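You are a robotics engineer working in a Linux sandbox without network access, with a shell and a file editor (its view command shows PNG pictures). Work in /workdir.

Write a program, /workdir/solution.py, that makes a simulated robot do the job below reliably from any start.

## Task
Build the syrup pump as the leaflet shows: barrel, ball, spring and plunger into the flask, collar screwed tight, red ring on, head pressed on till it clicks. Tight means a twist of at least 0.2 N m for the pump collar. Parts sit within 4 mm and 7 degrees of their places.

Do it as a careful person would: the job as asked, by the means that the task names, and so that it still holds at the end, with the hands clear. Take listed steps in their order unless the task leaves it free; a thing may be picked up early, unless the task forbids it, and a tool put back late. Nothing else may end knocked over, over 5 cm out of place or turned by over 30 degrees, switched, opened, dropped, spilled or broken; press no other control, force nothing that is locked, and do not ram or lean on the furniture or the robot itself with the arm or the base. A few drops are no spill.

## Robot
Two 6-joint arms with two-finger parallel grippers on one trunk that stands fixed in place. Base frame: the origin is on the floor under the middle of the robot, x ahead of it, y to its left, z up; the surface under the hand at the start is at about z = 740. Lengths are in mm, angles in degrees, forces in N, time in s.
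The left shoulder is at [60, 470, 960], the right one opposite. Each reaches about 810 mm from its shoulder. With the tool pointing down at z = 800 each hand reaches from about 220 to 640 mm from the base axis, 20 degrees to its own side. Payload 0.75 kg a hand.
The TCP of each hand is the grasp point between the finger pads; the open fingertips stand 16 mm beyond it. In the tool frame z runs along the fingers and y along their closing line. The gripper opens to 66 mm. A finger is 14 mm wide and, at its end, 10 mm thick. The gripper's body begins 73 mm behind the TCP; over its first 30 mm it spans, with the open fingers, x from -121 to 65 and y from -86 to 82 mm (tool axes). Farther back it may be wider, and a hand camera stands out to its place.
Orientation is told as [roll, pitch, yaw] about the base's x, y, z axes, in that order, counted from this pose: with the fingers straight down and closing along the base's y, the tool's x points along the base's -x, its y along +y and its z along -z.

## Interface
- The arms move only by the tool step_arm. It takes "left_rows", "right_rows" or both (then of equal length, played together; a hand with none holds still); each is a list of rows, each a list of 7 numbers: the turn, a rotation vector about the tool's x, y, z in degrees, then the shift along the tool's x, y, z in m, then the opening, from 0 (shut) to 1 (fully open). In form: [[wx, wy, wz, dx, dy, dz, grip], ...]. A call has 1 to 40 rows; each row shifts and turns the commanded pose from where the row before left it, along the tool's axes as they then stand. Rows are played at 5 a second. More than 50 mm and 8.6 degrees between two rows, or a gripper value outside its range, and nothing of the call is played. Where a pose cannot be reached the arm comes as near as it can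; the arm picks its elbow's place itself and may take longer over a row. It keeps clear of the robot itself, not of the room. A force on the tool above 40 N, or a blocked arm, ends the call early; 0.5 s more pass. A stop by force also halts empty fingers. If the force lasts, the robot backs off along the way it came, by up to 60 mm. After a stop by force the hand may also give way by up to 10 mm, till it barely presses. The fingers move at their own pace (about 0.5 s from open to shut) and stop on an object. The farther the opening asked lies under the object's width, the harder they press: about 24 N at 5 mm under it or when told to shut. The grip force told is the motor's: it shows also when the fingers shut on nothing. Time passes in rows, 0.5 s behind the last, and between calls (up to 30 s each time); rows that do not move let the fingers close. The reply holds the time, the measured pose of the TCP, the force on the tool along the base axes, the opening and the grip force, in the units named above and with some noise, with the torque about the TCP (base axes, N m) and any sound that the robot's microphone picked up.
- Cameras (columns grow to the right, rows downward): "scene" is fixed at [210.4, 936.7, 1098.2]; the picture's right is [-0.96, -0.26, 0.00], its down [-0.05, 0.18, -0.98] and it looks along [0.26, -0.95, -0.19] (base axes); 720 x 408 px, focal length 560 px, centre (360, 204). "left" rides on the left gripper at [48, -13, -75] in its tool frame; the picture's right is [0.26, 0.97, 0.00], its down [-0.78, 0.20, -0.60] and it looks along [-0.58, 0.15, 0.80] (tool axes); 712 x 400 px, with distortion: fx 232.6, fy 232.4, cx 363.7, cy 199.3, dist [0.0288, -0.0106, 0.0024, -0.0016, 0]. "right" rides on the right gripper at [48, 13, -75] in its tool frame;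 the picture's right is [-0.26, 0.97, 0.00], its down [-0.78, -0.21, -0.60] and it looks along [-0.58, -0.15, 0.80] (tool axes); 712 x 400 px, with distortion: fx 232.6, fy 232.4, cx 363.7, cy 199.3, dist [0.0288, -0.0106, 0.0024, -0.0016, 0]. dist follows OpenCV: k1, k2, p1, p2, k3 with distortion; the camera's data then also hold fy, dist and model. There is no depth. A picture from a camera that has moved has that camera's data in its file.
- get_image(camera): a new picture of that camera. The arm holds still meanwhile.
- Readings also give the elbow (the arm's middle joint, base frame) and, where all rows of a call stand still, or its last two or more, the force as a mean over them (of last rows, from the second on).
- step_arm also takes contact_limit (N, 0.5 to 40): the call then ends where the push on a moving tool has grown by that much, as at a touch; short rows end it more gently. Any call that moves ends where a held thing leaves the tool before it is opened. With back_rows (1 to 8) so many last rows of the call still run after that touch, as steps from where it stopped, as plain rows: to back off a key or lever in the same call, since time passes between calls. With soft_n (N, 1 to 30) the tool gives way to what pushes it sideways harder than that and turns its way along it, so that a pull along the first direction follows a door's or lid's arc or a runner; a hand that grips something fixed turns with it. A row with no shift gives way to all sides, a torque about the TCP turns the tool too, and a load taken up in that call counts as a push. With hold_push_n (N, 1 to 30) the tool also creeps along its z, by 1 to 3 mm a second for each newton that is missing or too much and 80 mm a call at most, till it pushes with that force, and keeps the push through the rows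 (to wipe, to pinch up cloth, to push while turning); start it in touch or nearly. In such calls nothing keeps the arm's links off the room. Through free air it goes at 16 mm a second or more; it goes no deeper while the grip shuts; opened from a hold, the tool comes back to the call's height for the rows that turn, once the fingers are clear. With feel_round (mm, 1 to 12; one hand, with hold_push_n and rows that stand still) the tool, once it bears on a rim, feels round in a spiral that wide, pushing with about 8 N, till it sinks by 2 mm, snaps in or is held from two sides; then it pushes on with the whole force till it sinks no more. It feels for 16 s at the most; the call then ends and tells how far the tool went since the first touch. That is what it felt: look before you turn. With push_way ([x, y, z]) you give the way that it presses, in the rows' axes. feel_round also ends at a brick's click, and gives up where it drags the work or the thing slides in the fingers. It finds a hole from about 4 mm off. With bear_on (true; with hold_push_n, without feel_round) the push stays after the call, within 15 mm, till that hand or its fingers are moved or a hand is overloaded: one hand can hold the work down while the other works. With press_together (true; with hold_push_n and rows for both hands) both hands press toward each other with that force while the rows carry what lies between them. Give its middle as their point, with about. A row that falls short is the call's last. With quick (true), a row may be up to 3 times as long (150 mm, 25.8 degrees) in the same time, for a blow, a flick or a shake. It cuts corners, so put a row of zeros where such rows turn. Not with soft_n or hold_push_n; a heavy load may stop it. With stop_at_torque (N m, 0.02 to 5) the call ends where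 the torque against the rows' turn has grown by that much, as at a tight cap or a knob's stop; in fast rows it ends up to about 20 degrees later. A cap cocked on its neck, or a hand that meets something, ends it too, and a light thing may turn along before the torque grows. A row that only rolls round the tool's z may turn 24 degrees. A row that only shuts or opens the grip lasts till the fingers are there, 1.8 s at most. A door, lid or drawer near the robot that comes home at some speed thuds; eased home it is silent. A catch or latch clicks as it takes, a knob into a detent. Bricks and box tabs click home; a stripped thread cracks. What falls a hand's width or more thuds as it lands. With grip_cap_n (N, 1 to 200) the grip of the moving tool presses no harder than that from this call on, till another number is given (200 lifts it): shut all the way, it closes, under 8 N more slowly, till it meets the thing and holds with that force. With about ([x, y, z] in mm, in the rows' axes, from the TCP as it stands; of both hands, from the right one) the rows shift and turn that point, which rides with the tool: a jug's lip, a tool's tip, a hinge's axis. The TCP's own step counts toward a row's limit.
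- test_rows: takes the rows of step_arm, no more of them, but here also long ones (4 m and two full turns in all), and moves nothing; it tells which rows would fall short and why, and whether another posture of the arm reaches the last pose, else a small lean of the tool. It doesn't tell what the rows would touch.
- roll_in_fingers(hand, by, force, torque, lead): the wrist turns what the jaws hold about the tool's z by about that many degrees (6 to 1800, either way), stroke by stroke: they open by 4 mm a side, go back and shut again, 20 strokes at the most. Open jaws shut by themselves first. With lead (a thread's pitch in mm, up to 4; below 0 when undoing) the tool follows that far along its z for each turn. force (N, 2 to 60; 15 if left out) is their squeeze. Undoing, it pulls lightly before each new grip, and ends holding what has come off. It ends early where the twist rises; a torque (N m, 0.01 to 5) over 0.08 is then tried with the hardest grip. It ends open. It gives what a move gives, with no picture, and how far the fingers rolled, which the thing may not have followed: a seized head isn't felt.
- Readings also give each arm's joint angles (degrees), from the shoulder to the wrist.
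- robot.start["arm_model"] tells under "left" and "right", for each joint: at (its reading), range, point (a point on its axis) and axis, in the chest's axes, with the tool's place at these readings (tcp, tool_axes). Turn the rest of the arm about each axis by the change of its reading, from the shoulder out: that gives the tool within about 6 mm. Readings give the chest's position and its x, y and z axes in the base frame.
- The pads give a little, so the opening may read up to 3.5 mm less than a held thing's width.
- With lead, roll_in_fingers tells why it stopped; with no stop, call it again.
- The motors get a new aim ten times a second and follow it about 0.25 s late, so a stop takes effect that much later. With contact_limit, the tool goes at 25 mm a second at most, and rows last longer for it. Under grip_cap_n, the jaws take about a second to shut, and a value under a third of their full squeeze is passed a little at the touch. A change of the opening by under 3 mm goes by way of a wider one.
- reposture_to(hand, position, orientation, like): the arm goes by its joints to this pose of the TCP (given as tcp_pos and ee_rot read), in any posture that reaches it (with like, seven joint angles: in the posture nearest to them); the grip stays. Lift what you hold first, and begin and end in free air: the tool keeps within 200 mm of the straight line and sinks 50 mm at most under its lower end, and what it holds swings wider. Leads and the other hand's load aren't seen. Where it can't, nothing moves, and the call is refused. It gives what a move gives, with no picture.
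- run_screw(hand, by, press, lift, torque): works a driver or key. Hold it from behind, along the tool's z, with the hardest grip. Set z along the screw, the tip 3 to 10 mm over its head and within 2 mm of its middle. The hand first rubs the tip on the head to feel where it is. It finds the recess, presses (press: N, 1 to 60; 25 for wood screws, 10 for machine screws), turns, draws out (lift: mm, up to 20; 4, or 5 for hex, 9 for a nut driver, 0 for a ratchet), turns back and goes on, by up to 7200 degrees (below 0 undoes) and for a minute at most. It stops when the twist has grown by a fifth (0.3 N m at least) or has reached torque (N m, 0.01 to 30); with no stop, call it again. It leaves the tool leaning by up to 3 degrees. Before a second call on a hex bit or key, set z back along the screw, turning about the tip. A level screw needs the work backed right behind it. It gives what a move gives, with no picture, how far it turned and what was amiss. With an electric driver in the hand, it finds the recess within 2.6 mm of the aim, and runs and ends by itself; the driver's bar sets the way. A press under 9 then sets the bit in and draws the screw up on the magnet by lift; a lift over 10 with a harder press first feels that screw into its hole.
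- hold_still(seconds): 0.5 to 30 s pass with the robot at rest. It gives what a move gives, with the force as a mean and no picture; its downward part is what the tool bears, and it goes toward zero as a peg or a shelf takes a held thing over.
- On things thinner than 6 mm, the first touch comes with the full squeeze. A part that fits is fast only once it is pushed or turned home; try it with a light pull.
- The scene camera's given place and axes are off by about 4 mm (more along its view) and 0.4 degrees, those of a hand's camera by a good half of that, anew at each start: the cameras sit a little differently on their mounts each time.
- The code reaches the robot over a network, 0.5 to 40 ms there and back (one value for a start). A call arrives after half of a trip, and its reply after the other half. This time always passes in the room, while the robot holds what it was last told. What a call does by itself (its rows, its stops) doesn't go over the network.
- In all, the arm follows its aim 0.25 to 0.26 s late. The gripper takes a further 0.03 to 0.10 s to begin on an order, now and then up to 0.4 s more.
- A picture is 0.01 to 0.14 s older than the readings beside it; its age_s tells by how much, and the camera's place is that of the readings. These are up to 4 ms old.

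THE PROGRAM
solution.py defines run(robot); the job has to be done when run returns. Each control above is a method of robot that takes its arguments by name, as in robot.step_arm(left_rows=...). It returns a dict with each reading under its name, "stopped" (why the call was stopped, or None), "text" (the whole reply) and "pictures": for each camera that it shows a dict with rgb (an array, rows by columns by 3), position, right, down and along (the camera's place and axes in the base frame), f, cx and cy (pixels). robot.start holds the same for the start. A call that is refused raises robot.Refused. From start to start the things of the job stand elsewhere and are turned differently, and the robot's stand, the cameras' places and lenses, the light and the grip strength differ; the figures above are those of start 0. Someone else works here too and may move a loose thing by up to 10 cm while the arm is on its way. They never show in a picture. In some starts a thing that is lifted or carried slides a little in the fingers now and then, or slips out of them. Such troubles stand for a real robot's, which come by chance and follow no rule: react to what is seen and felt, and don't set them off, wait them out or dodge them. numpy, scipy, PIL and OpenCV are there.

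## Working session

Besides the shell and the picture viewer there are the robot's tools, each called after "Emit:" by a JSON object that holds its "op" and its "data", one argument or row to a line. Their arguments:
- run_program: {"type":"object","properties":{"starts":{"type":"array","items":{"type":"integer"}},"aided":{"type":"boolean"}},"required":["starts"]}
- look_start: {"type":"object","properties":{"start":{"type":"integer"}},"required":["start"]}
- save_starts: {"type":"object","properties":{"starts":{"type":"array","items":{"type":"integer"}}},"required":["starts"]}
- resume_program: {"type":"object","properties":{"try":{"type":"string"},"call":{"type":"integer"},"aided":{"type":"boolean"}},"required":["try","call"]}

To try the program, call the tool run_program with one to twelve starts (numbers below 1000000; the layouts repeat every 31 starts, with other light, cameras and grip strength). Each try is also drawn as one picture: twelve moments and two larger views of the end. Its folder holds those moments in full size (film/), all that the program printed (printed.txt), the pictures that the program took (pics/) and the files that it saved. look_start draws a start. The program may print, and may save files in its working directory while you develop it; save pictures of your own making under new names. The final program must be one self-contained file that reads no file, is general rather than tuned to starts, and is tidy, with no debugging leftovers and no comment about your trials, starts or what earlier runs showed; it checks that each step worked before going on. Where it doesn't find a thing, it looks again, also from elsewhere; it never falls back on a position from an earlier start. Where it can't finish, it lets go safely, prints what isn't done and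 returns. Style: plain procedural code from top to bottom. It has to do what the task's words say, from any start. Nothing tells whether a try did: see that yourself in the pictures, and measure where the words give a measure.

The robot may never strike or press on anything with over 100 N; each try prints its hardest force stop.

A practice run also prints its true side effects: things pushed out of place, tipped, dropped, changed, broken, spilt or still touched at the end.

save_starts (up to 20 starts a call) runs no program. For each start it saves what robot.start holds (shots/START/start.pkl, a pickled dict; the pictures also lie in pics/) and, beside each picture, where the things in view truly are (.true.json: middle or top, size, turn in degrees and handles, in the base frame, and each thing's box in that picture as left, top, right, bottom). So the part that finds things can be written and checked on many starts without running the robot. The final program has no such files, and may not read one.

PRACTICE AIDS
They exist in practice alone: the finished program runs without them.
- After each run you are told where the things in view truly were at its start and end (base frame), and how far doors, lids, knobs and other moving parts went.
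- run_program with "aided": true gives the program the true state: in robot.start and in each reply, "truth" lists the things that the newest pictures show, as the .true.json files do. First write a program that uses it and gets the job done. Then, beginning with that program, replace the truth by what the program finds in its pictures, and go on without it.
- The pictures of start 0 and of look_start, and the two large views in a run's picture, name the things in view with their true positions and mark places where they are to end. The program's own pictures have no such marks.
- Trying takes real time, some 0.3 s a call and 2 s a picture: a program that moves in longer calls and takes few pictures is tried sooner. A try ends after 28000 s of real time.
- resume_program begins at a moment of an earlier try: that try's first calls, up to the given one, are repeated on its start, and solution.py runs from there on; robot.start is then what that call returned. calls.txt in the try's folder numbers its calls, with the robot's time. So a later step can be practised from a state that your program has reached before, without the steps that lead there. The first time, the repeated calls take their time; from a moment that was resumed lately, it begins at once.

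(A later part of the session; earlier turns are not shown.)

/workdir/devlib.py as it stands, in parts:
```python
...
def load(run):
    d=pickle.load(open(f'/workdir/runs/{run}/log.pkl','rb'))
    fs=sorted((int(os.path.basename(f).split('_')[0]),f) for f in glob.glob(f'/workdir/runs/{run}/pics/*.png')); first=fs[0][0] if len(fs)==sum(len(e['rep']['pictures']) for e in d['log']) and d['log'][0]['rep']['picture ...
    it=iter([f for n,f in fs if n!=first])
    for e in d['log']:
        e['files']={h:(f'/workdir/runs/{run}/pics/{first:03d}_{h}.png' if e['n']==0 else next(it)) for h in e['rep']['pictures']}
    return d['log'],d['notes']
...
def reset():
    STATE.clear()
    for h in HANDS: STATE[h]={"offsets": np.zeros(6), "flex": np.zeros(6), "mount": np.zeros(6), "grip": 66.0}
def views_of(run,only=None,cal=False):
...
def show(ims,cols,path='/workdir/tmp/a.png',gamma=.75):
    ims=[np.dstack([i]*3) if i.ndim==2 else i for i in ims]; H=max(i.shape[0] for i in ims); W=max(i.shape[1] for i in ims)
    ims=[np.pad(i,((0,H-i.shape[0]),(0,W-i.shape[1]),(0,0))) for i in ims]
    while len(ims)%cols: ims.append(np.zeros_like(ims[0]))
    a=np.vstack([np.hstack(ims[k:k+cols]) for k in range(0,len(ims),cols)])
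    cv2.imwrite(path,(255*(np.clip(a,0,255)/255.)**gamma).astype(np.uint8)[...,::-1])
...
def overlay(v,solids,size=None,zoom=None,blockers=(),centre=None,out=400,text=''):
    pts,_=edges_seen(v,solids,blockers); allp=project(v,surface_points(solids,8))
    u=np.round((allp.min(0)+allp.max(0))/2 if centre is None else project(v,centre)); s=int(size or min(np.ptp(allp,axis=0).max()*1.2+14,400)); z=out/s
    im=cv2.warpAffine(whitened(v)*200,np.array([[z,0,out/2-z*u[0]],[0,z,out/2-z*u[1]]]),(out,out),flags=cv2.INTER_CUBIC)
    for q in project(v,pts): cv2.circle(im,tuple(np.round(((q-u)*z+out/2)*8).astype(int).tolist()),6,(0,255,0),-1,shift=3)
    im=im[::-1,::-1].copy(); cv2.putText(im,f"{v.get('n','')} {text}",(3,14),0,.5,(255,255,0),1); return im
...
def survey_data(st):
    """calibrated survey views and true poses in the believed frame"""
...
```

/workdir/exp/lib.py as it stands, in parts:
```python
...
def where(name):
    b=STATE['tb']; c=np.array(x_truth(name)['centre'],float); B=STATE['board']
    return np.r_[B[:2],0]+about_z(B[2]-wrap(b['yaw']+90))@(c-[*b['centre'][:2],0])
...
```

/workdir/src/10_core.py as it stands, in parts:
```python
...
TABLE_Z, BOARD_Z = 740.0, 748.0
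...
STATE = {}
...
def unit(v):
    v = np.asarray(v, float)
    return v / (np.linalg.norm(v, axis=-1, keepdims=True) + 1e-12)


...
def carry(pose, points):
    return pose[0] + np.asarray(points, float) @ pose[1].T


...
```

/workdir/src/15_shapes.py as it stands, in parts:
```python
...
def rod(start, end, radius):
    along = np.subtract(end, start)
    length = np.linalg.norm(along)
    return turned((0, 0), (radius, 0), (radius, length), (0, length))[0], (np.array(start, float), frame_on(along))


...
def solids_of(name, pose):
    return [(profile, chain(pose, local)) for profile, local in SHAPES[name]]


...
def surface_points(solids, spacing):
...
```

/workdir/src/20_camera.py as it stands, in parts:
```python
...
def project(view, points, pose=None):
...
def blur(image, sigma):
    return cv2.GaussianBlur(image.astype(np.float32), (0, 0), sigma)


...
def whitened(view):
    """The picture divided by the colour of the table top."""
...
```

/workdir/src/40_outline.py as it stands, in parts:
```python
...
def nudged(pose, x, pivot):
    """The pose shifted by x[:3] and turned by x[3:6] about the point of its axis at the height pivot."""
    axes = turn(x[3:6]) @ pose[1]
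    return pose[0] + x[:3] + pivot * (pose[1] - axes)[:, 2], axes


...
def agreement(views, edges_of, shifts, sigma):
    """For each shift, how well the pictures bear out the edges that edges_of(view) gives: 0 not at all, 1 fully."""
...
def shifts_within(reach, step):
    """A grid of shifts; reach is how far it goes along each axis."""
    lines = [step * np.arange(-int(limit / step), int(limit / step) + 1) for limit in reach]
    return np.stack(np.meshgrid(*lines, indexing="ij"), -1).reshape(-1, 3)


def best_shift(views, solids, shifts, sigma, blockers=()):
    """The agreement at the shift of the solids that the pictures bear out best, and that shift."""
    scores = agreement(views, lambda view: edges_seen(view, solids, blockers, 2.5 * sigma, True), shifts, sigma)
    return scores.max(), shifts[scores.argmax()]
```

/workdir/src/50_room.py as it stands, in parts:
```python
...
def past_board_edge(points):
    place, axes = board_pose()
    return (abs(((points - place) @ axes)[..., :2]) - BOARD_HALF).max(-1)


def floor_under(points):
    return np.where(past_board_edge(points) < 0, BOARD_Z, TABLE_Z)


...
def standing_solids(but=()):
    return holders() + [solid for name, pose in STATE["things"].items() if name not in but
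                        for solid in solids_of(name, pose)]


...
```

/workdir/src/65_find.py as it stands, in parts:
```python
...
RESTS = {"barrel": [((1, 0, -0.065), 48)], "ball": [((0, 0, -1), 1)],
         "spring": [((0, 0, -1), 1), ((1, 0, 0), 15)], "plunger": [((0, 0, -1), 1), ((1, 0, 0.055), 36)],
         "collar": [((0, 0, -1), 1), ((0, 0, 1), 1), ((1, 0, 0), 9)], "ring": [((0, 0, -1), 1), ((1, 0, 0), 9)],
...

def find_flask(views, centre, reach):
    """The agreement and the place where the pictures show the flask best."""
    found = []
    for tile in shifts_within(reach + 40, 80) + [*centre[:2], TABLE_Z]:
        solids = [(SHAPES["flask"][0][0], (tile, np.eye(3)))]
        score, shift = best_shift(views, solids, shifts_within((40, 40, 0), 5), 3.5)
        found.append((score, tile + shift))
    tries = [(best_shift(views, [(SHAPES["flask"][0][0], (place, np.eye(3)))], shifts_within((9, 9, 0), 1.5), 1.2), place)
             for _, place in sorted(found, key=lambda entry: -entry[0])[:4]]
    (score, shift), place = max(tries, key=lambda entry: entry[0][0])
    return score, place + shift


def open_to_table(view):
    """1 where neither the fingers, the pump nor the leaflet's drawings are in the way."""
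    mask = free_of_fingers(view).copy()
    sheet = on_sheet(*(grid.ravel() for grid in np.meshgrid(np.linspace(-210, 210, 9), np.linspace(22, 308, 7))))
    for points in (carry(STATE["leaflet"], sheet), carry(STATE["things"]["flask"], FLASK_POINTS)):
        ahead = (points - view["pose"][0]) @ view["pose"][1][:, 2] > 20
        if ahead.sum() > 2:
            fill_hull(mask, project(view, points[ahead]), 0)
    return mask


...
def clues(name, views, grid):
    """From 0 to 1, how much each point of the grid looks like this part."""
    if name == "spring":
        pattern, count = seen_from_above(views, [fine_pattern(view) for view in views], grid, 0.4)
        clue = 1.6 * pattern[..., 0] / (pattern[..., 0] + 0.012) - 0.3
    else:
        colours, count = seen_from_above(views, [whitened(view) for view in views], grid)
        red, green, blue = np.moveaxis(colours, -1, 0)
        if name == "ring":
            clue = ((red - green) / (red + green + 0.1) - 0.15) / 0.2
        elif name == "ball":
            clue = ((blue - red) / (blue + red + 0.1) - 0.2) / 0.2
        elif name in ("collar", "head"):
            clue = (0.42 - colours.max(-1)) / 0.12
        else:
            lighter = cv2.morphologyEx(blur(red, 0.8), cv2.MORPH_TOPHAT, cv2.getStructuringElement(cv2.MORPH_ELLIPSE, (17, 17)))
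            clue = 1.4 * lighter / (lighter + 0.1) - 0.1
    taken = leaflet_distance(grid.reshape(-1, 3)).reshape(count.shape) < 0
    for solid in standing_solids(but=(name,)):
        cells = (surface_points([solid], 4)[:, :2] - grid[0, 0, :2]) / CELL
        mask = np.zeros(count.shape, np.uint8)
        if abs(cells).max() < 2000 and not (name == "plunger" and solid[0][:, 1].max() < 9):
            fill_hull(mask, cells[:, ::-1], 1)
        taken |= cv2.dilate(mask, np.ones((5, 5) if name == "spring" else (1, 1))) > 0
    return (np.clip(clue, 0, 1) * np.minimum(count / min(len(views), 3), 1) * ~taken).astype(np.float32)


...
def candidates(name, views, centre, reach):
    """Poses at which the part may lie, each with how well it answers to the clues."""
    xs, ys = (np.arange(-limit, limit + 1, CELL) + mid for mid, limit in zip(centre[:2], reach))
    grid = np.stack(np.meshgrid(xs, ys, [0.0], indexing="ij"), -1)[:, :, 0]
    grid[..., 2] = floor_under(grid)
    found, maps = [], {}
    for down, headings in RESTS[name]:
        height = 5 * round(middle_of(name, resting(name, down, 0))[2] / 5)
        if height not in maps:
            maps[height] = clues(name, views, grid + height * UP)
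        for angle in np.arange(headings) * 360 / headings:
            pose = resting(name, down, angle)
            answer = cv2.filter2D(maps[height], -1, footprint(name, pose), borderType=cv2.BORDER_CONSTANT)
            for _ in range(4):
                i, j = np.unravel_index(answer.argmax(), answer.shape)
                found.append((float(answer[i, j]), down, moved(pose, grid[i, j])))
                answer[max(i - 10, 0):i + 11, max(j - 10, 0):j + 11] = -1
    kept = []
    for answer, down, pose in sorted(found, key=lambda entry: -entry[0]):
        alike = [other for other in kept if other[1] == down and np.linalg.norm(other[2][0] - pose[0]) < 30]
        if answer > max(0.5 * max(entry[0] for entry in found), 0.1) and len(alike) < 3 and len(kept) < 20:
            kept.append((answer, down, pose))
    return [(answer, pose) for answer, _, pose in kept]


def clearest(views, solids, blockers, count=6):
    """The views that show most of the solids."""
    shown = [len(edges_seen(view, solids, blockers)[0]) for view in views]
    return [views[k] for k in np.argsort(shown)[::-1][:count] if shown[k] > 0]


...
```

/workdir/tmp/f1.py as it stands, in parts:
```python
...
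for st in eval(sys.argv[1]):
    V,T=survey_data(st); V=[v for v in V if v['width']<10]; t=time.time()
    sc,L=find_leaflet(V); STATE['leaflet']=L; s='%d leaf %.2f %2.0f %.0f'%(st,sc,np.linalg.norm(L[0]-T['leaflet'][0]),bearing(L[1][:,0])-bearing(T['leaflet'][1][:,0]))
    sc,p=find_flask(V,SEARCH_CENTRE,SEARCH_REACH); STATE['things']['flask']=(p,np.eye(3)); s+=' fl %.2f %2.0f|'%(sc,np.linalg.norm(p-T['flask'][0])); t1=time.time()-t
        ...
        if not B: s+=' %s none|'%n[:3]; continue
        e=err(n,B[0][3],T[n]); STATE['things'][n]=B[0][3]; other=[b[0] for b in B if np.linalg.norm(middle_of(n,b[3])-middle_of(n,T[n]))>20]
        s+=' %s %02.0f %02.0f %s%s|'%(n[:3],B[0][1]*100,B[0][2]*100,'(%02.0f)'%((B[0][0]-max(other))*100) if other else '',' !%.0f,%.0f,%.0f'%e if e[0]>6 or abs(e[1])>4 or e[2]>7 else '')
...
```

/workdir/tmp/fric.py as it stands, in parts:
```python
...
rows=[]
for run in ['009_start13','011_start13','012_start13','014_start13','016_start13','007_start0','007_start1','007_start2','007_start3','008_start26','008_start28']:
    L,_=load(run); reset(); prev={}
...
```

View /workdir/tmp/a.png

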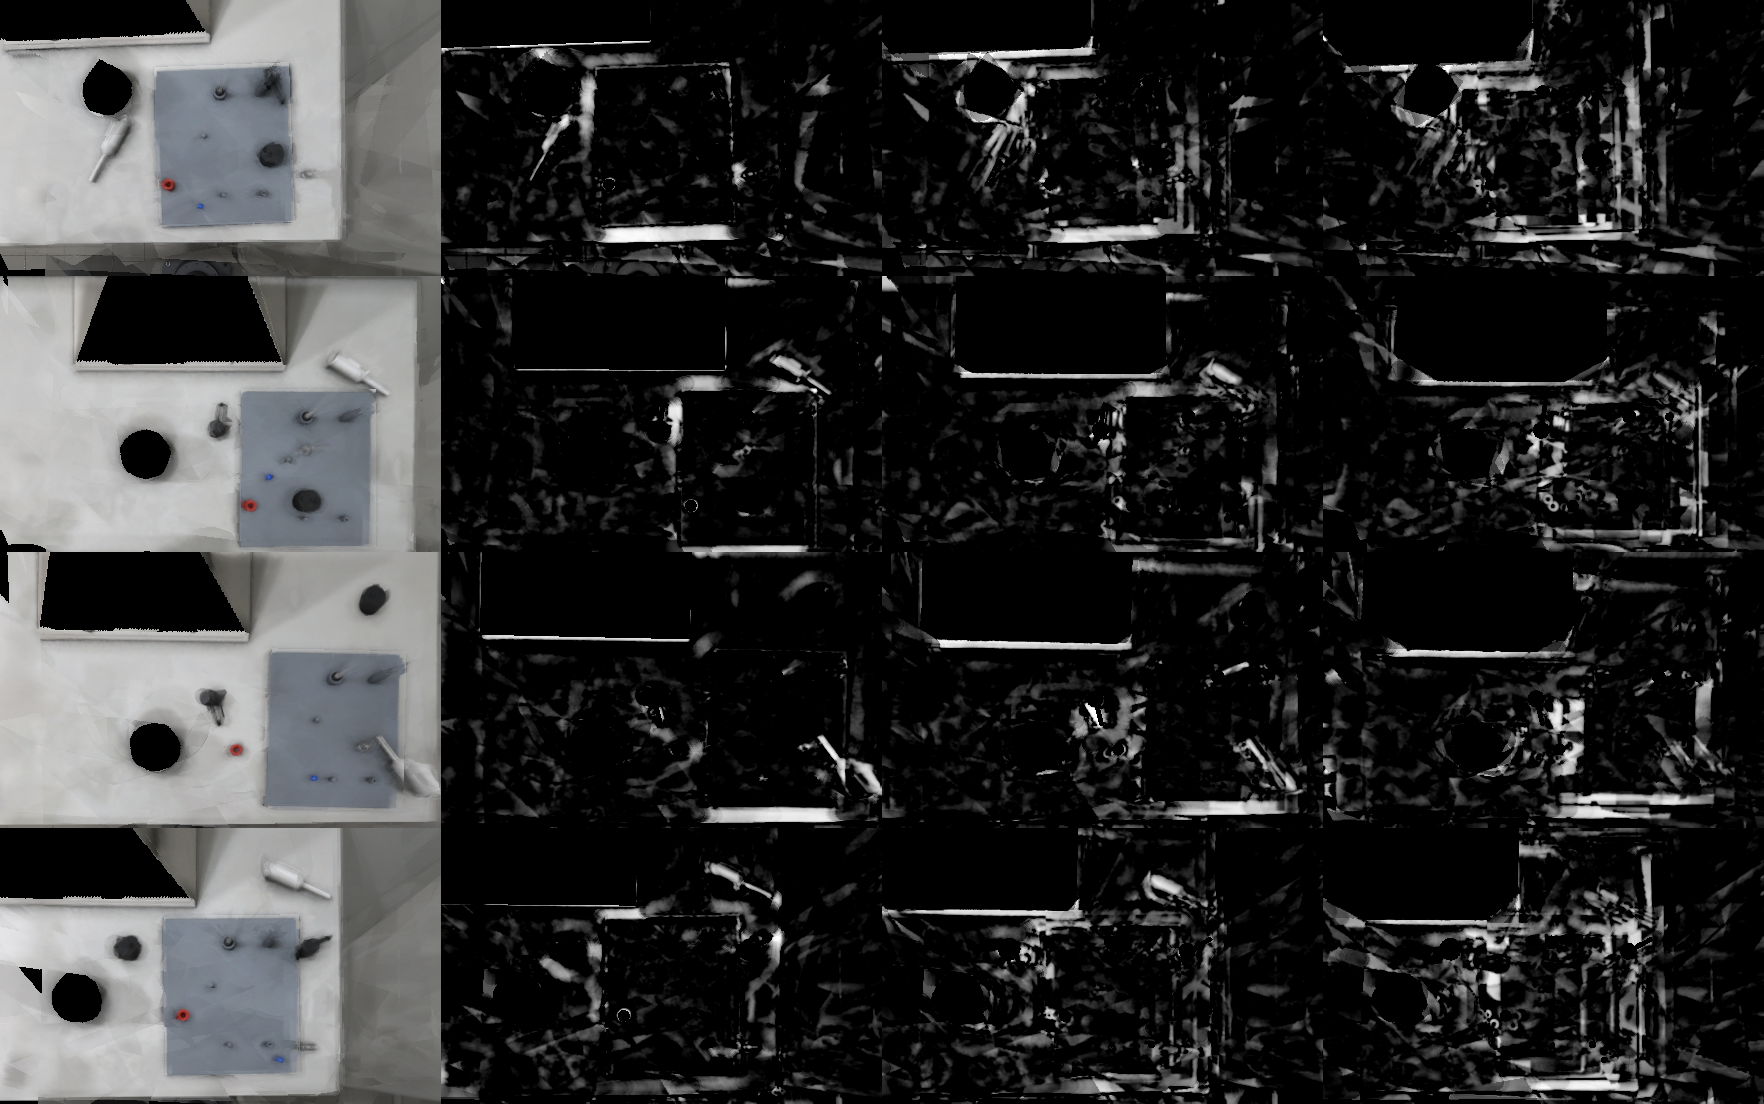

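```bash
cd /workdir && python3 - <<'E'
s=open('src/65_find.py').read()
a=s.index('def find_flask'); b=s.index('def open_to_table')
s=s[:a]+'''def upright_places(name, views, centre, reach):
    """The few places at which the pictures best show the edges of this thing standing upright."""
    found = []
    for tile in shifts_within(reach + 40, 80) + [*centre[:2], TABLE_Z]:
        score, shift = best_shift(views, solids_of(name, (tile, np.eye(3))), shifts_within((40, 40, 0), 5), 3.5)
        found.append((score, tile + shift))
    return [place for _, place in sorted(found, key=lambda entry: -entry[0])[:6]]


def find_flask(views, centre, reach):
    """The agreement and the place where the pictures show the flask best."""
    tries = [(*best_shift(views, solids_of("flask", (place, np.eye(3))), shifts_within((9, 9, 0), 1.5), 1.2), place)
             for place in upright_places("flask", views, centre, reach)]
    score, shift, place = max(tries, key=lambda entry: entry[0])
    return score, place + shift


'''+s[b:]
s=s.replace('''            lighter = cv2.morphologyEx(blur(red, 0.8), cv2.MORPH_TOPHAT, cv2.getStructuringElement(cv2.MORPH_ELLIPSE, (17, 17)))
''','''            shade = np.where(count > 0, red, 1) + 0.38 * (past_board_edge(grid) < 0)
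            lighter = cv2.morphologyEx(blur(np.where(red > 0.4, shade, 1), 0.8), cv2.MORPH_TOPHAT,
                                       cv2.getStructuringElement(cv2.MORPH_ELLIPSE, (17, 17)))
''')
s=s.replace('''        if answer > max(0.5 * max(entry[0] for entry in found), 0.1) and len(alike) < 3 and len(kept) < 20:
            kept.append((answer, down, pose))
    return [(answer, pose) for answer, _, pose in kept]
''','''        if answer > max(0.4 * max(entry[0] for entry in found), 0.1) and len(alike) < 3 and len(kept) < 30:
            kept.append((answer, down, pose))
    if name == "plunger":
        kept += [(0.6, None, (np.r_[place[:2], floor_under(place)], np.eye(3)))
                 for place in upright_places(name, views, centre, reach)]
    return [(answer, pose) for answer, _, pose in kept]
''')
s=s.replace('"plunger": [((0, 0, -1), 1), ((1, 0, 0.055), 36)]','"plunger": [((1, 0, 0.055), 36)]')
s=s.replace(''' and not (name == "plunger" and solid[0][:, 1].max() < 9)''','')
open('src/65_find.py','w').write(s)
s=open('tmp/f1.py').read()
s=s.replace("STATE['things'][n]=B[0][3];","STATE['things'][n]=B[0][3]; R[n]=B[0];").replace("t=time.time()\n","t=time.time(); R={}\n",1)
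s+="    pickle.dump((R,STATE['things'],STATE['leaflet']),open(f'tmp/ds/found{st}.pkl','wb'))\n"
open('tmp/f1.py','w').write(s)
E
cat > tmp/f3.py <<'E'
from devlib import *
ims=[]
for st,name in eval(sys.argv[1]):
    V,T=survey_data(st); V=[v for v in V if v['width']<10]; R,STATE['things'],STATE['leaflet']=pickle.load(open(f'tmp/ds/found{st}.pkl','rb'))
    S=solids_of(name,R[name][3]); B=standing_solids(but=(name,))
    ims+=[overlay(v,S,blockers=B,out=140,text=str(st)) for v in (clearest(V,S,B,4)*4)[:4]]
show(ims,12,gamma=.8)
E
(./py tmp/f1.py "range(31,62,2)" > tmp/o1.txt 2>&1 & ./py tmp/f1.py "range(32,62,2)" > tmp/o2.txt 2>&1; wait); sort tmp/o1.txt tmp/o2.txt | cut -d'|' -f1,6- | sed 's/leaf.*fl [^|]*//'
./py tmp/f3.py "[(32,'head'),(56,'head'),(35,'collar'),(41,'collar'),(43,'collar'),(37,'ring'),(45,'barrel'),(48,'barrel'),(54,'barrel'),(60,'ball'),(32,'spring'),(35,'spring'),(38,'spring'),(61,'spring'),(52,'barrel')]"
```

```text
31 | bar 11 57 (00) !248,-5,127| plu 33 60 (16)| spr 24 59 | 6 21s
32 | bar 40 89 (28)| plu 48 60 (34)| spr 16 54 (00) !1,5,5| 7 21s
33 | bar 48 84 (30)| plu 44 60 (28)| spr 24 60 | 7 23s
34 | bar 17 54 (00) !228,-1,36| plu 34 60 (17)| spr 27 61 | 7 21s
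35 | bar 40 77 | plu 48 60 (31)| spr 26 60  !5,5,4| 7 22s
36 | bar 42 76 (27)| plu 41 60 (21)| spr 22 58  !3,-1,8| 7 23s
37 | bar 51 84 (36)| plu 44 60 (27)| spr 33 60 | 8 25s
38 | bar 40 81 | plu 37 60 (22)| spr 19 67  !1,-3,9| 7 25s
39 | bar 43 80 (27)| plu 42 60 (30)| spr 26 62 | 9 28s
40 | bar 42 70 (32)| plu 42 60 (15)| spr 19 57 | 7 25s
41 | bar 39 88 | plu 43 60 (25)| spr 19 62 | 9 26s
42 | bar 35 58 (23)| plu 42 60 (19)| spr 28 64 | 9 28s
43 | bar 41 80 (30)| plu 44 60 (26)| spr 27 59 | 8 24s
44 | bar 38 49 (24)| plu 42 60 (22)| spr 24 60 (13)| 8 27s
45 | bar 06 79 (00) !443,3,21| plu 39 60 (16)| spr 28 60 (15)| 7 21s
46 | bar 42 73 | plu 41 60 (26)| spr 23 58 (08)| 7 23s
47 | bar 38 38 (20)| plu 44 60 (30)| spr 22 61 | 7 24s
48 | bar 37 64 (21) !1,1,172| plu 40 60 (20)| spr 27 66 | 7 25s
49 | bar 38 77 (25)| plu 42 60 (18)| spr 28 56 | 6 21s
50 | bar 38 55 | plu 47 60 (29)| spr 21 44 | 7 22s
51 | bar 39 77 (25)| plu 45 60 (30)| spr 24 53 | 6 19s
52 | bar 28 46  !8,-2,8| plu 48 60 (28)| spr 24 55 | 6 20s
53 | bar 43 57 (31)| plu 43 60 (27)| spr 19 55 (04)| 7 24s
54 | bar 33 51 (24) !2,3,16| plu 43 60 (29)| spr 22 57 | 7 24s
55 | bar 35 61 (24)| plu 37 60 (24)| spr 22 55 (08)| 8 25s
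56 | bar 38 64 (30)| plu 35 60 (17)| spr 25 68 | 9 26s
57 | bar 47 79 (34)| plu 45 60 (26)| spr 24 60 | 8 27s
58 | bar 33 47 (17)| plu 44 60 (24)| spr 20 47 | 8 31s
59 | bar 47 85 | plu 46 60 (28)| spr 25 48 | 12 60s
60 | bar 40 72 | plu 32 60 (00) !414,-7,8| spr 25 52 | 19 69s
61 | bar 36 56 (27)| plu 30 60 (14)| spr 19 59 (00)| 21 59s
```

View /workdir/tmp/a.png

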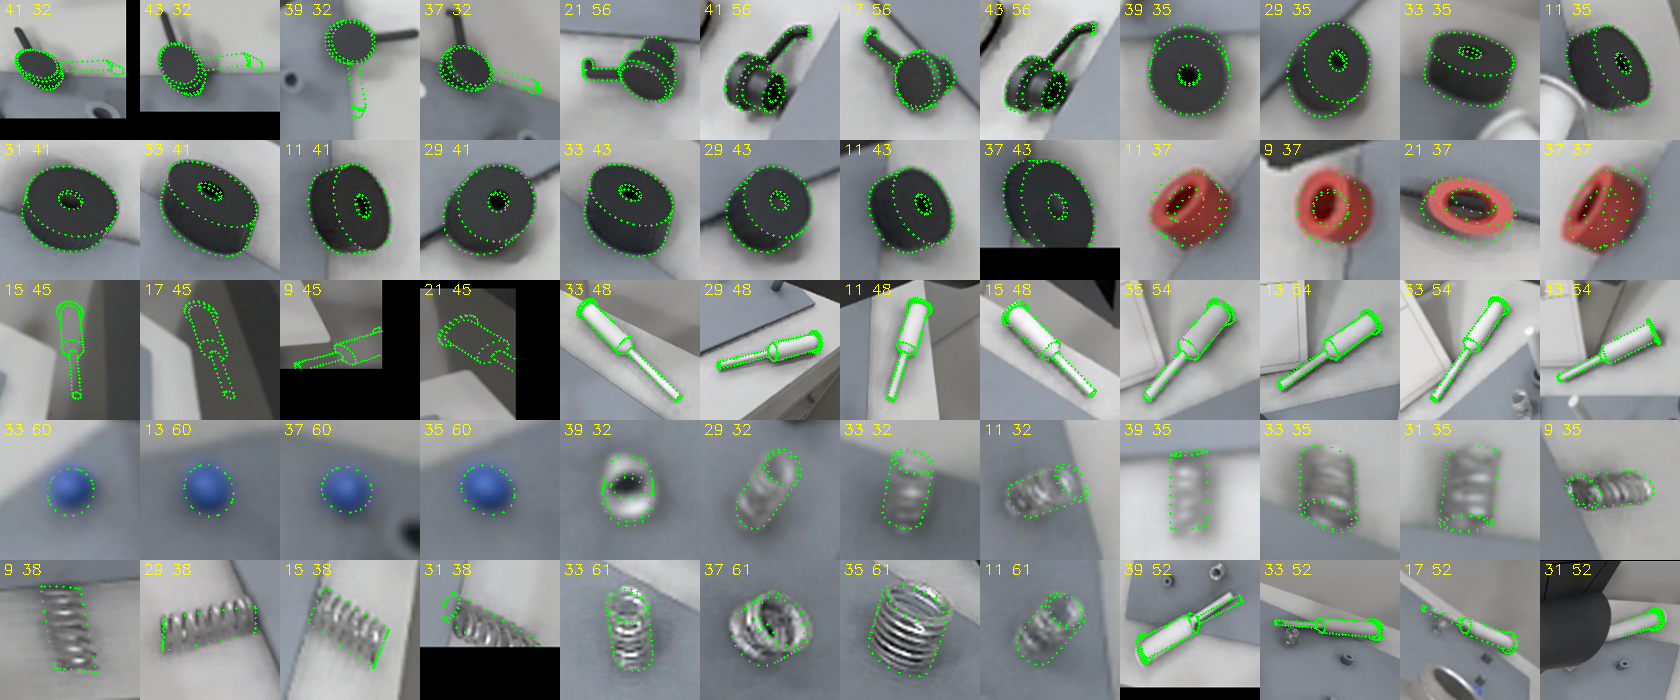

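```bash
cd /workdir && cat > tmp/f4.py <<'E'
from devlib import *
run='012_start13'; L,N=load(run); V={v['n']:v for v in views_of(run,cal=True)}; ims=[]
sp=[n for n in N if abs(n[3][0][0][:,1].max()-30)<.1 or n[0]=='mouth' and len(n[3])>1 and abs(n[3][1][0][:,1].max()-30)<.1]
keep=[]
for tag,n,pose,solids in sp:
    v=V[n]; w=dict(v,pose=pose); w['white']=whitened(v); S=solids[-1:]; keep.append((w,S[0][1],tag))
    u=project(w,carry(S[0][1],(0,0,15))); s=np.ptp(project(w,surface_points(S,8)),axis=0).max()*1.3; out=380; z=out/s
    im=cv2.warpAffine(whitened(v)*200,np.array([[z,0,out/2-z*u[0]],[0,z,out/2-z*u[1]]]),(out,out),flags=cv2.INTER_CUBIC)[::-1,::-1].copy(); cv2.putText(im,f'{n} {tag} {int(s)}',(2,12),0,.5,(255,255,0)); ims.append(im)
pickle.dump(keep,open('tmp/spring.pkl','wb'))
V,T=survey_data(41); V=[v for v in V if v['width']<10]; S=solids_of('spring',T['spring'])
for v in clearest(V,S,[],2): ims.append(overlay(v,S,blockers=[rod((0,0,0),(0,0,2000),2000)],out=380))
show(ims,5,gamma=.8)
E
./py tmp/f4.py
```

```text
(no output)
```

View /workdir/tmp/a.png

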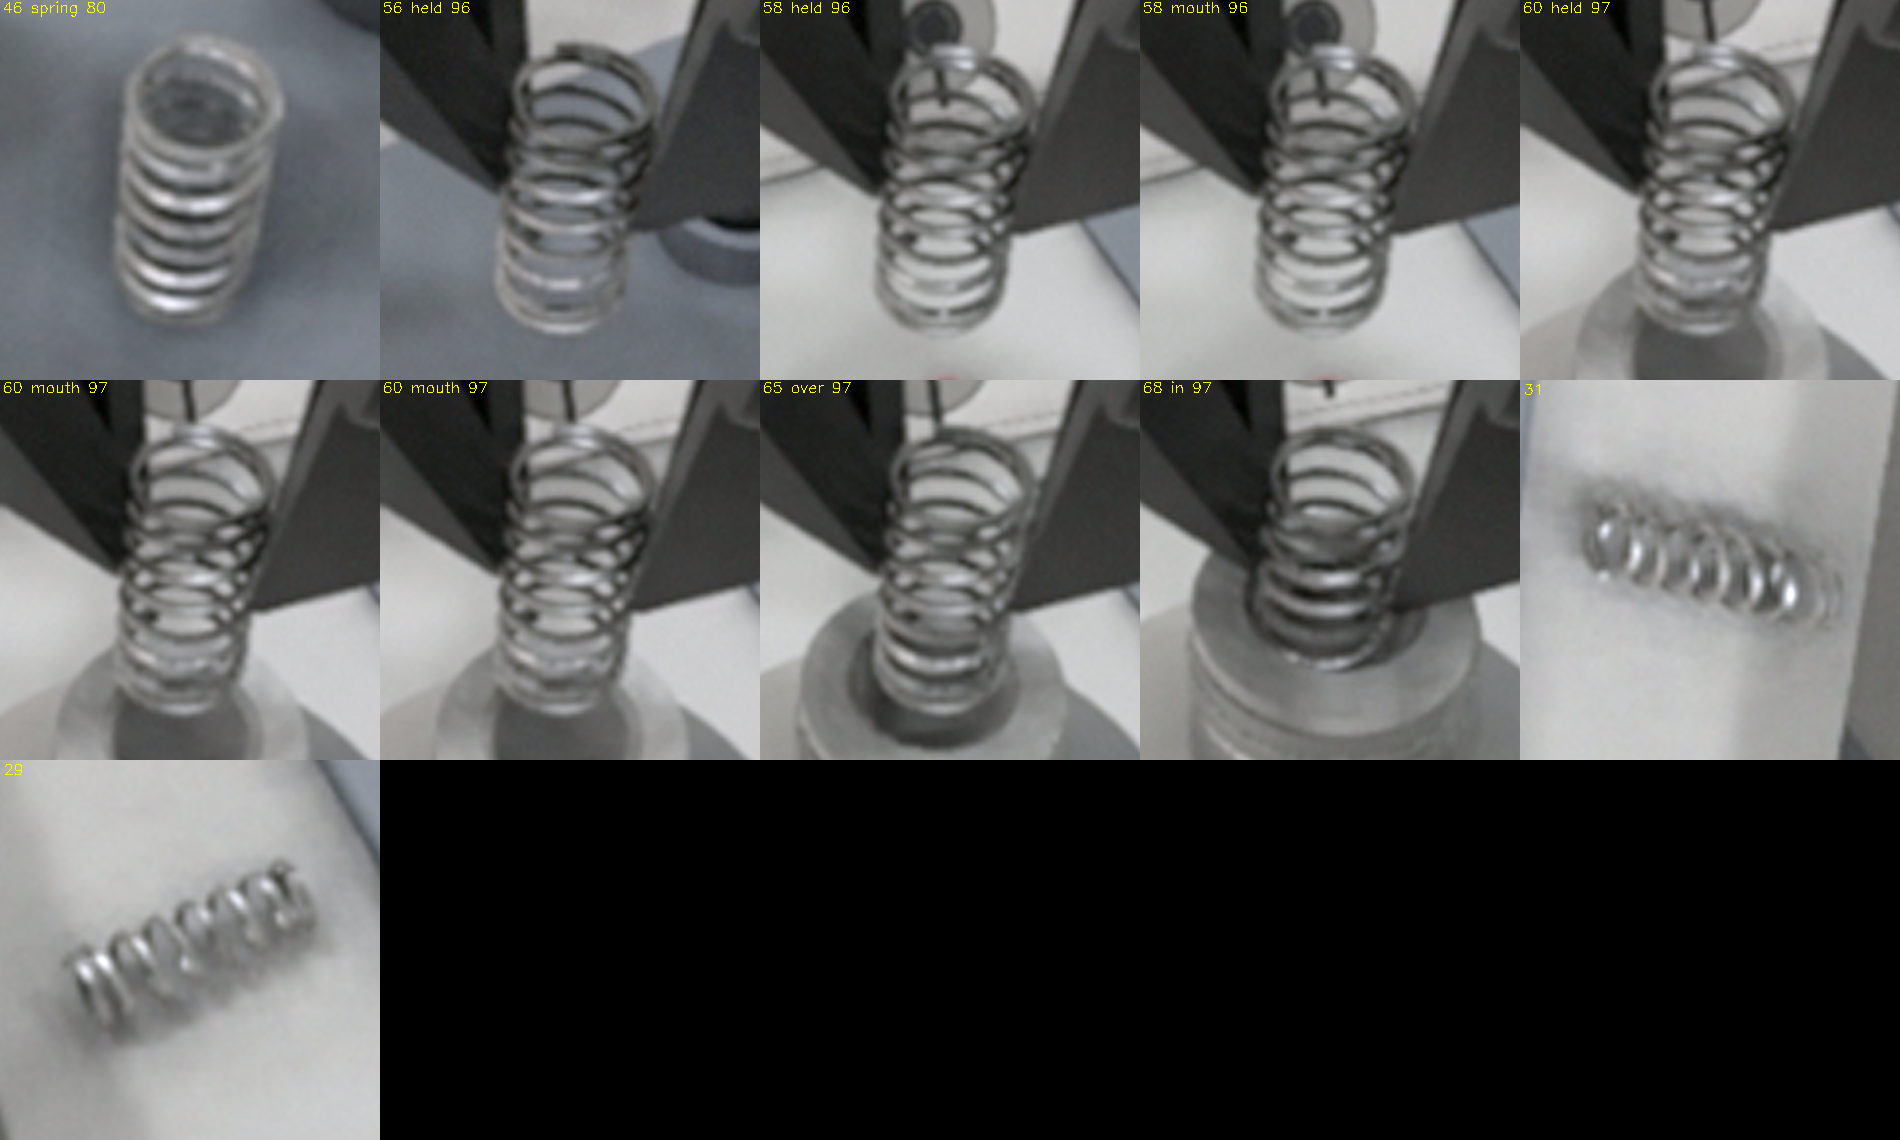

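```bash
cd /workdir && cat > tmp/f5.py <<'E'
from devlib import *
from scipy.optimize import minimize
K=pickle.load(open('tmp/spring.pkl','rb')); reset()
def helix(r,pitch,phase,lo,hi):
    a=np.arange(0,4*np.pi+2*np.pi*(hi-lo)/abs(pitch),.22); z=np.clip(lo+(a-2*np.pi)/(2*np.pi)*abs(pitch),lo,hi); b=np.sign(pitch)*a+phase
    P=np.c_[r*np.cos(b),r*np.sin(b),z]; return P,unit(np.gradient(P,axis=0))
ims=[]
for k in (0,1,2):
    w,pose,tag=K[k]; w['free']=np.ones((400,712),np.float32); res=[]
    def sc(x,sig=.8,sh=np.zeros((1,3))):
        P,T=helix(*x[:5]); Q=nudged(pose,np.r_[x[5:10],0],15)
        return agreement([w],lambda v:(carry(Q,P),T@Q[1].T),sh,sig)
    sh=shifts_within((2,2,2),.7)
    for pitch in np.r_[np.arange(3.4,6.2,.2),-np.arange(3.4,6.2,.2)]:
        for ph in np.arange(0,6.28,.52):
            s=sc([6.9,pitch,ph,.7,29.3,0,0,0,0,0],1,sh); res.append((s.max(),pitch,ph,sh[s.argmax()]))
    res.sort(key=lambda r:-r[0]); print([(round(r[0],2),round(r[1],1)) for r in res[:8]])
    r=res[0]; x0=np.r_[6.9,r[1],r[2],.7,29.3,r[3],0,0]
    o=minimize(lambda x:-sc(x)[0]+.002*(x[5:8]**2).sum(),x0,method='Powell'); print(o.x,o.fun)
    P,T=helix(*o.x[:5]); Q=nudged(pose,np.r_[o.x[5:10],0],15); U=project(w,carry(Q,P)); u=U.mean(0); z=6; out=520
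    im=cv2.warpAffine(whitened(w)*200,np.array([[z,0,out/2-z*u[0]],[0,z,out/2-z*u[1]]]),(out,out),flags=cv2.INTER_CUBIC)
    for q in U: cv2.circle(im,tuple(np.round(((q-u)*z+out/2)).astype(int).tolist()),1,(0,255,0),-1)
    ims.append(im[::-1,::-1])
show(ims,3,gamma=.8)
E
./py tmp/f5.py
```

```text
[(np.float64(0.29), np.float64(-4.6)), (np.float64(0.28), np.float64(-5.4)), (np.float64(0.28), np.float64(4.6)), (np.float64(0.28), np.float64(-4.6)), (np.float64(0.28), np.float64(-3.8)), (np.float64(0.28), np.float64(-5.0)), (np.float64(0.28), np.float64(4.4)), (np.float64(0.28), np.float64(4.6))]
[ 7.04 -4.62  4.71  0.7  29.37  0.9   0.06  0.7   0.42 -0.57] -0.30599639278538565
[(np.float64(0.27), np.float64(4.6)), (np.float64(0.26), np.float64(4.6)), (np.float64(0.26), np.float64(4.6)), (np.float64(0.26), np.float64(5.4)), (np.float64(0.26), np.float64(4.4)), (np.float64(0.26), np.float64(4.8)), (np.float64(0.26), np.float64(4.4)), (np.float64(0.26), np.float64(4.8))]
[ 6.9   4.6   3.13  0.72 29.24 -0.7   0.    0.7  -0.84 -1.29] -0.2863954334201473
[(np.float64(0.26), np.float64(5.2)), (np.float64(0.26), np.float64(5.0)), (np.float64(0.26), np.float64(5.6)), (np.float64(0.26), np.float64(5.4)), (np.float64(0.26), np.float64(5.4)), (np.float64(0.26), np.float64(5.0)), (np.float64(0.26), np.float64(5.8)), (np.float64(0.26), np.float64(5.6))]
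[ 7.14  5.53  3.97  0.81 29.67  1.4  -0.64 -1.32  0.02  1.  ] -0.2868366141039887
```

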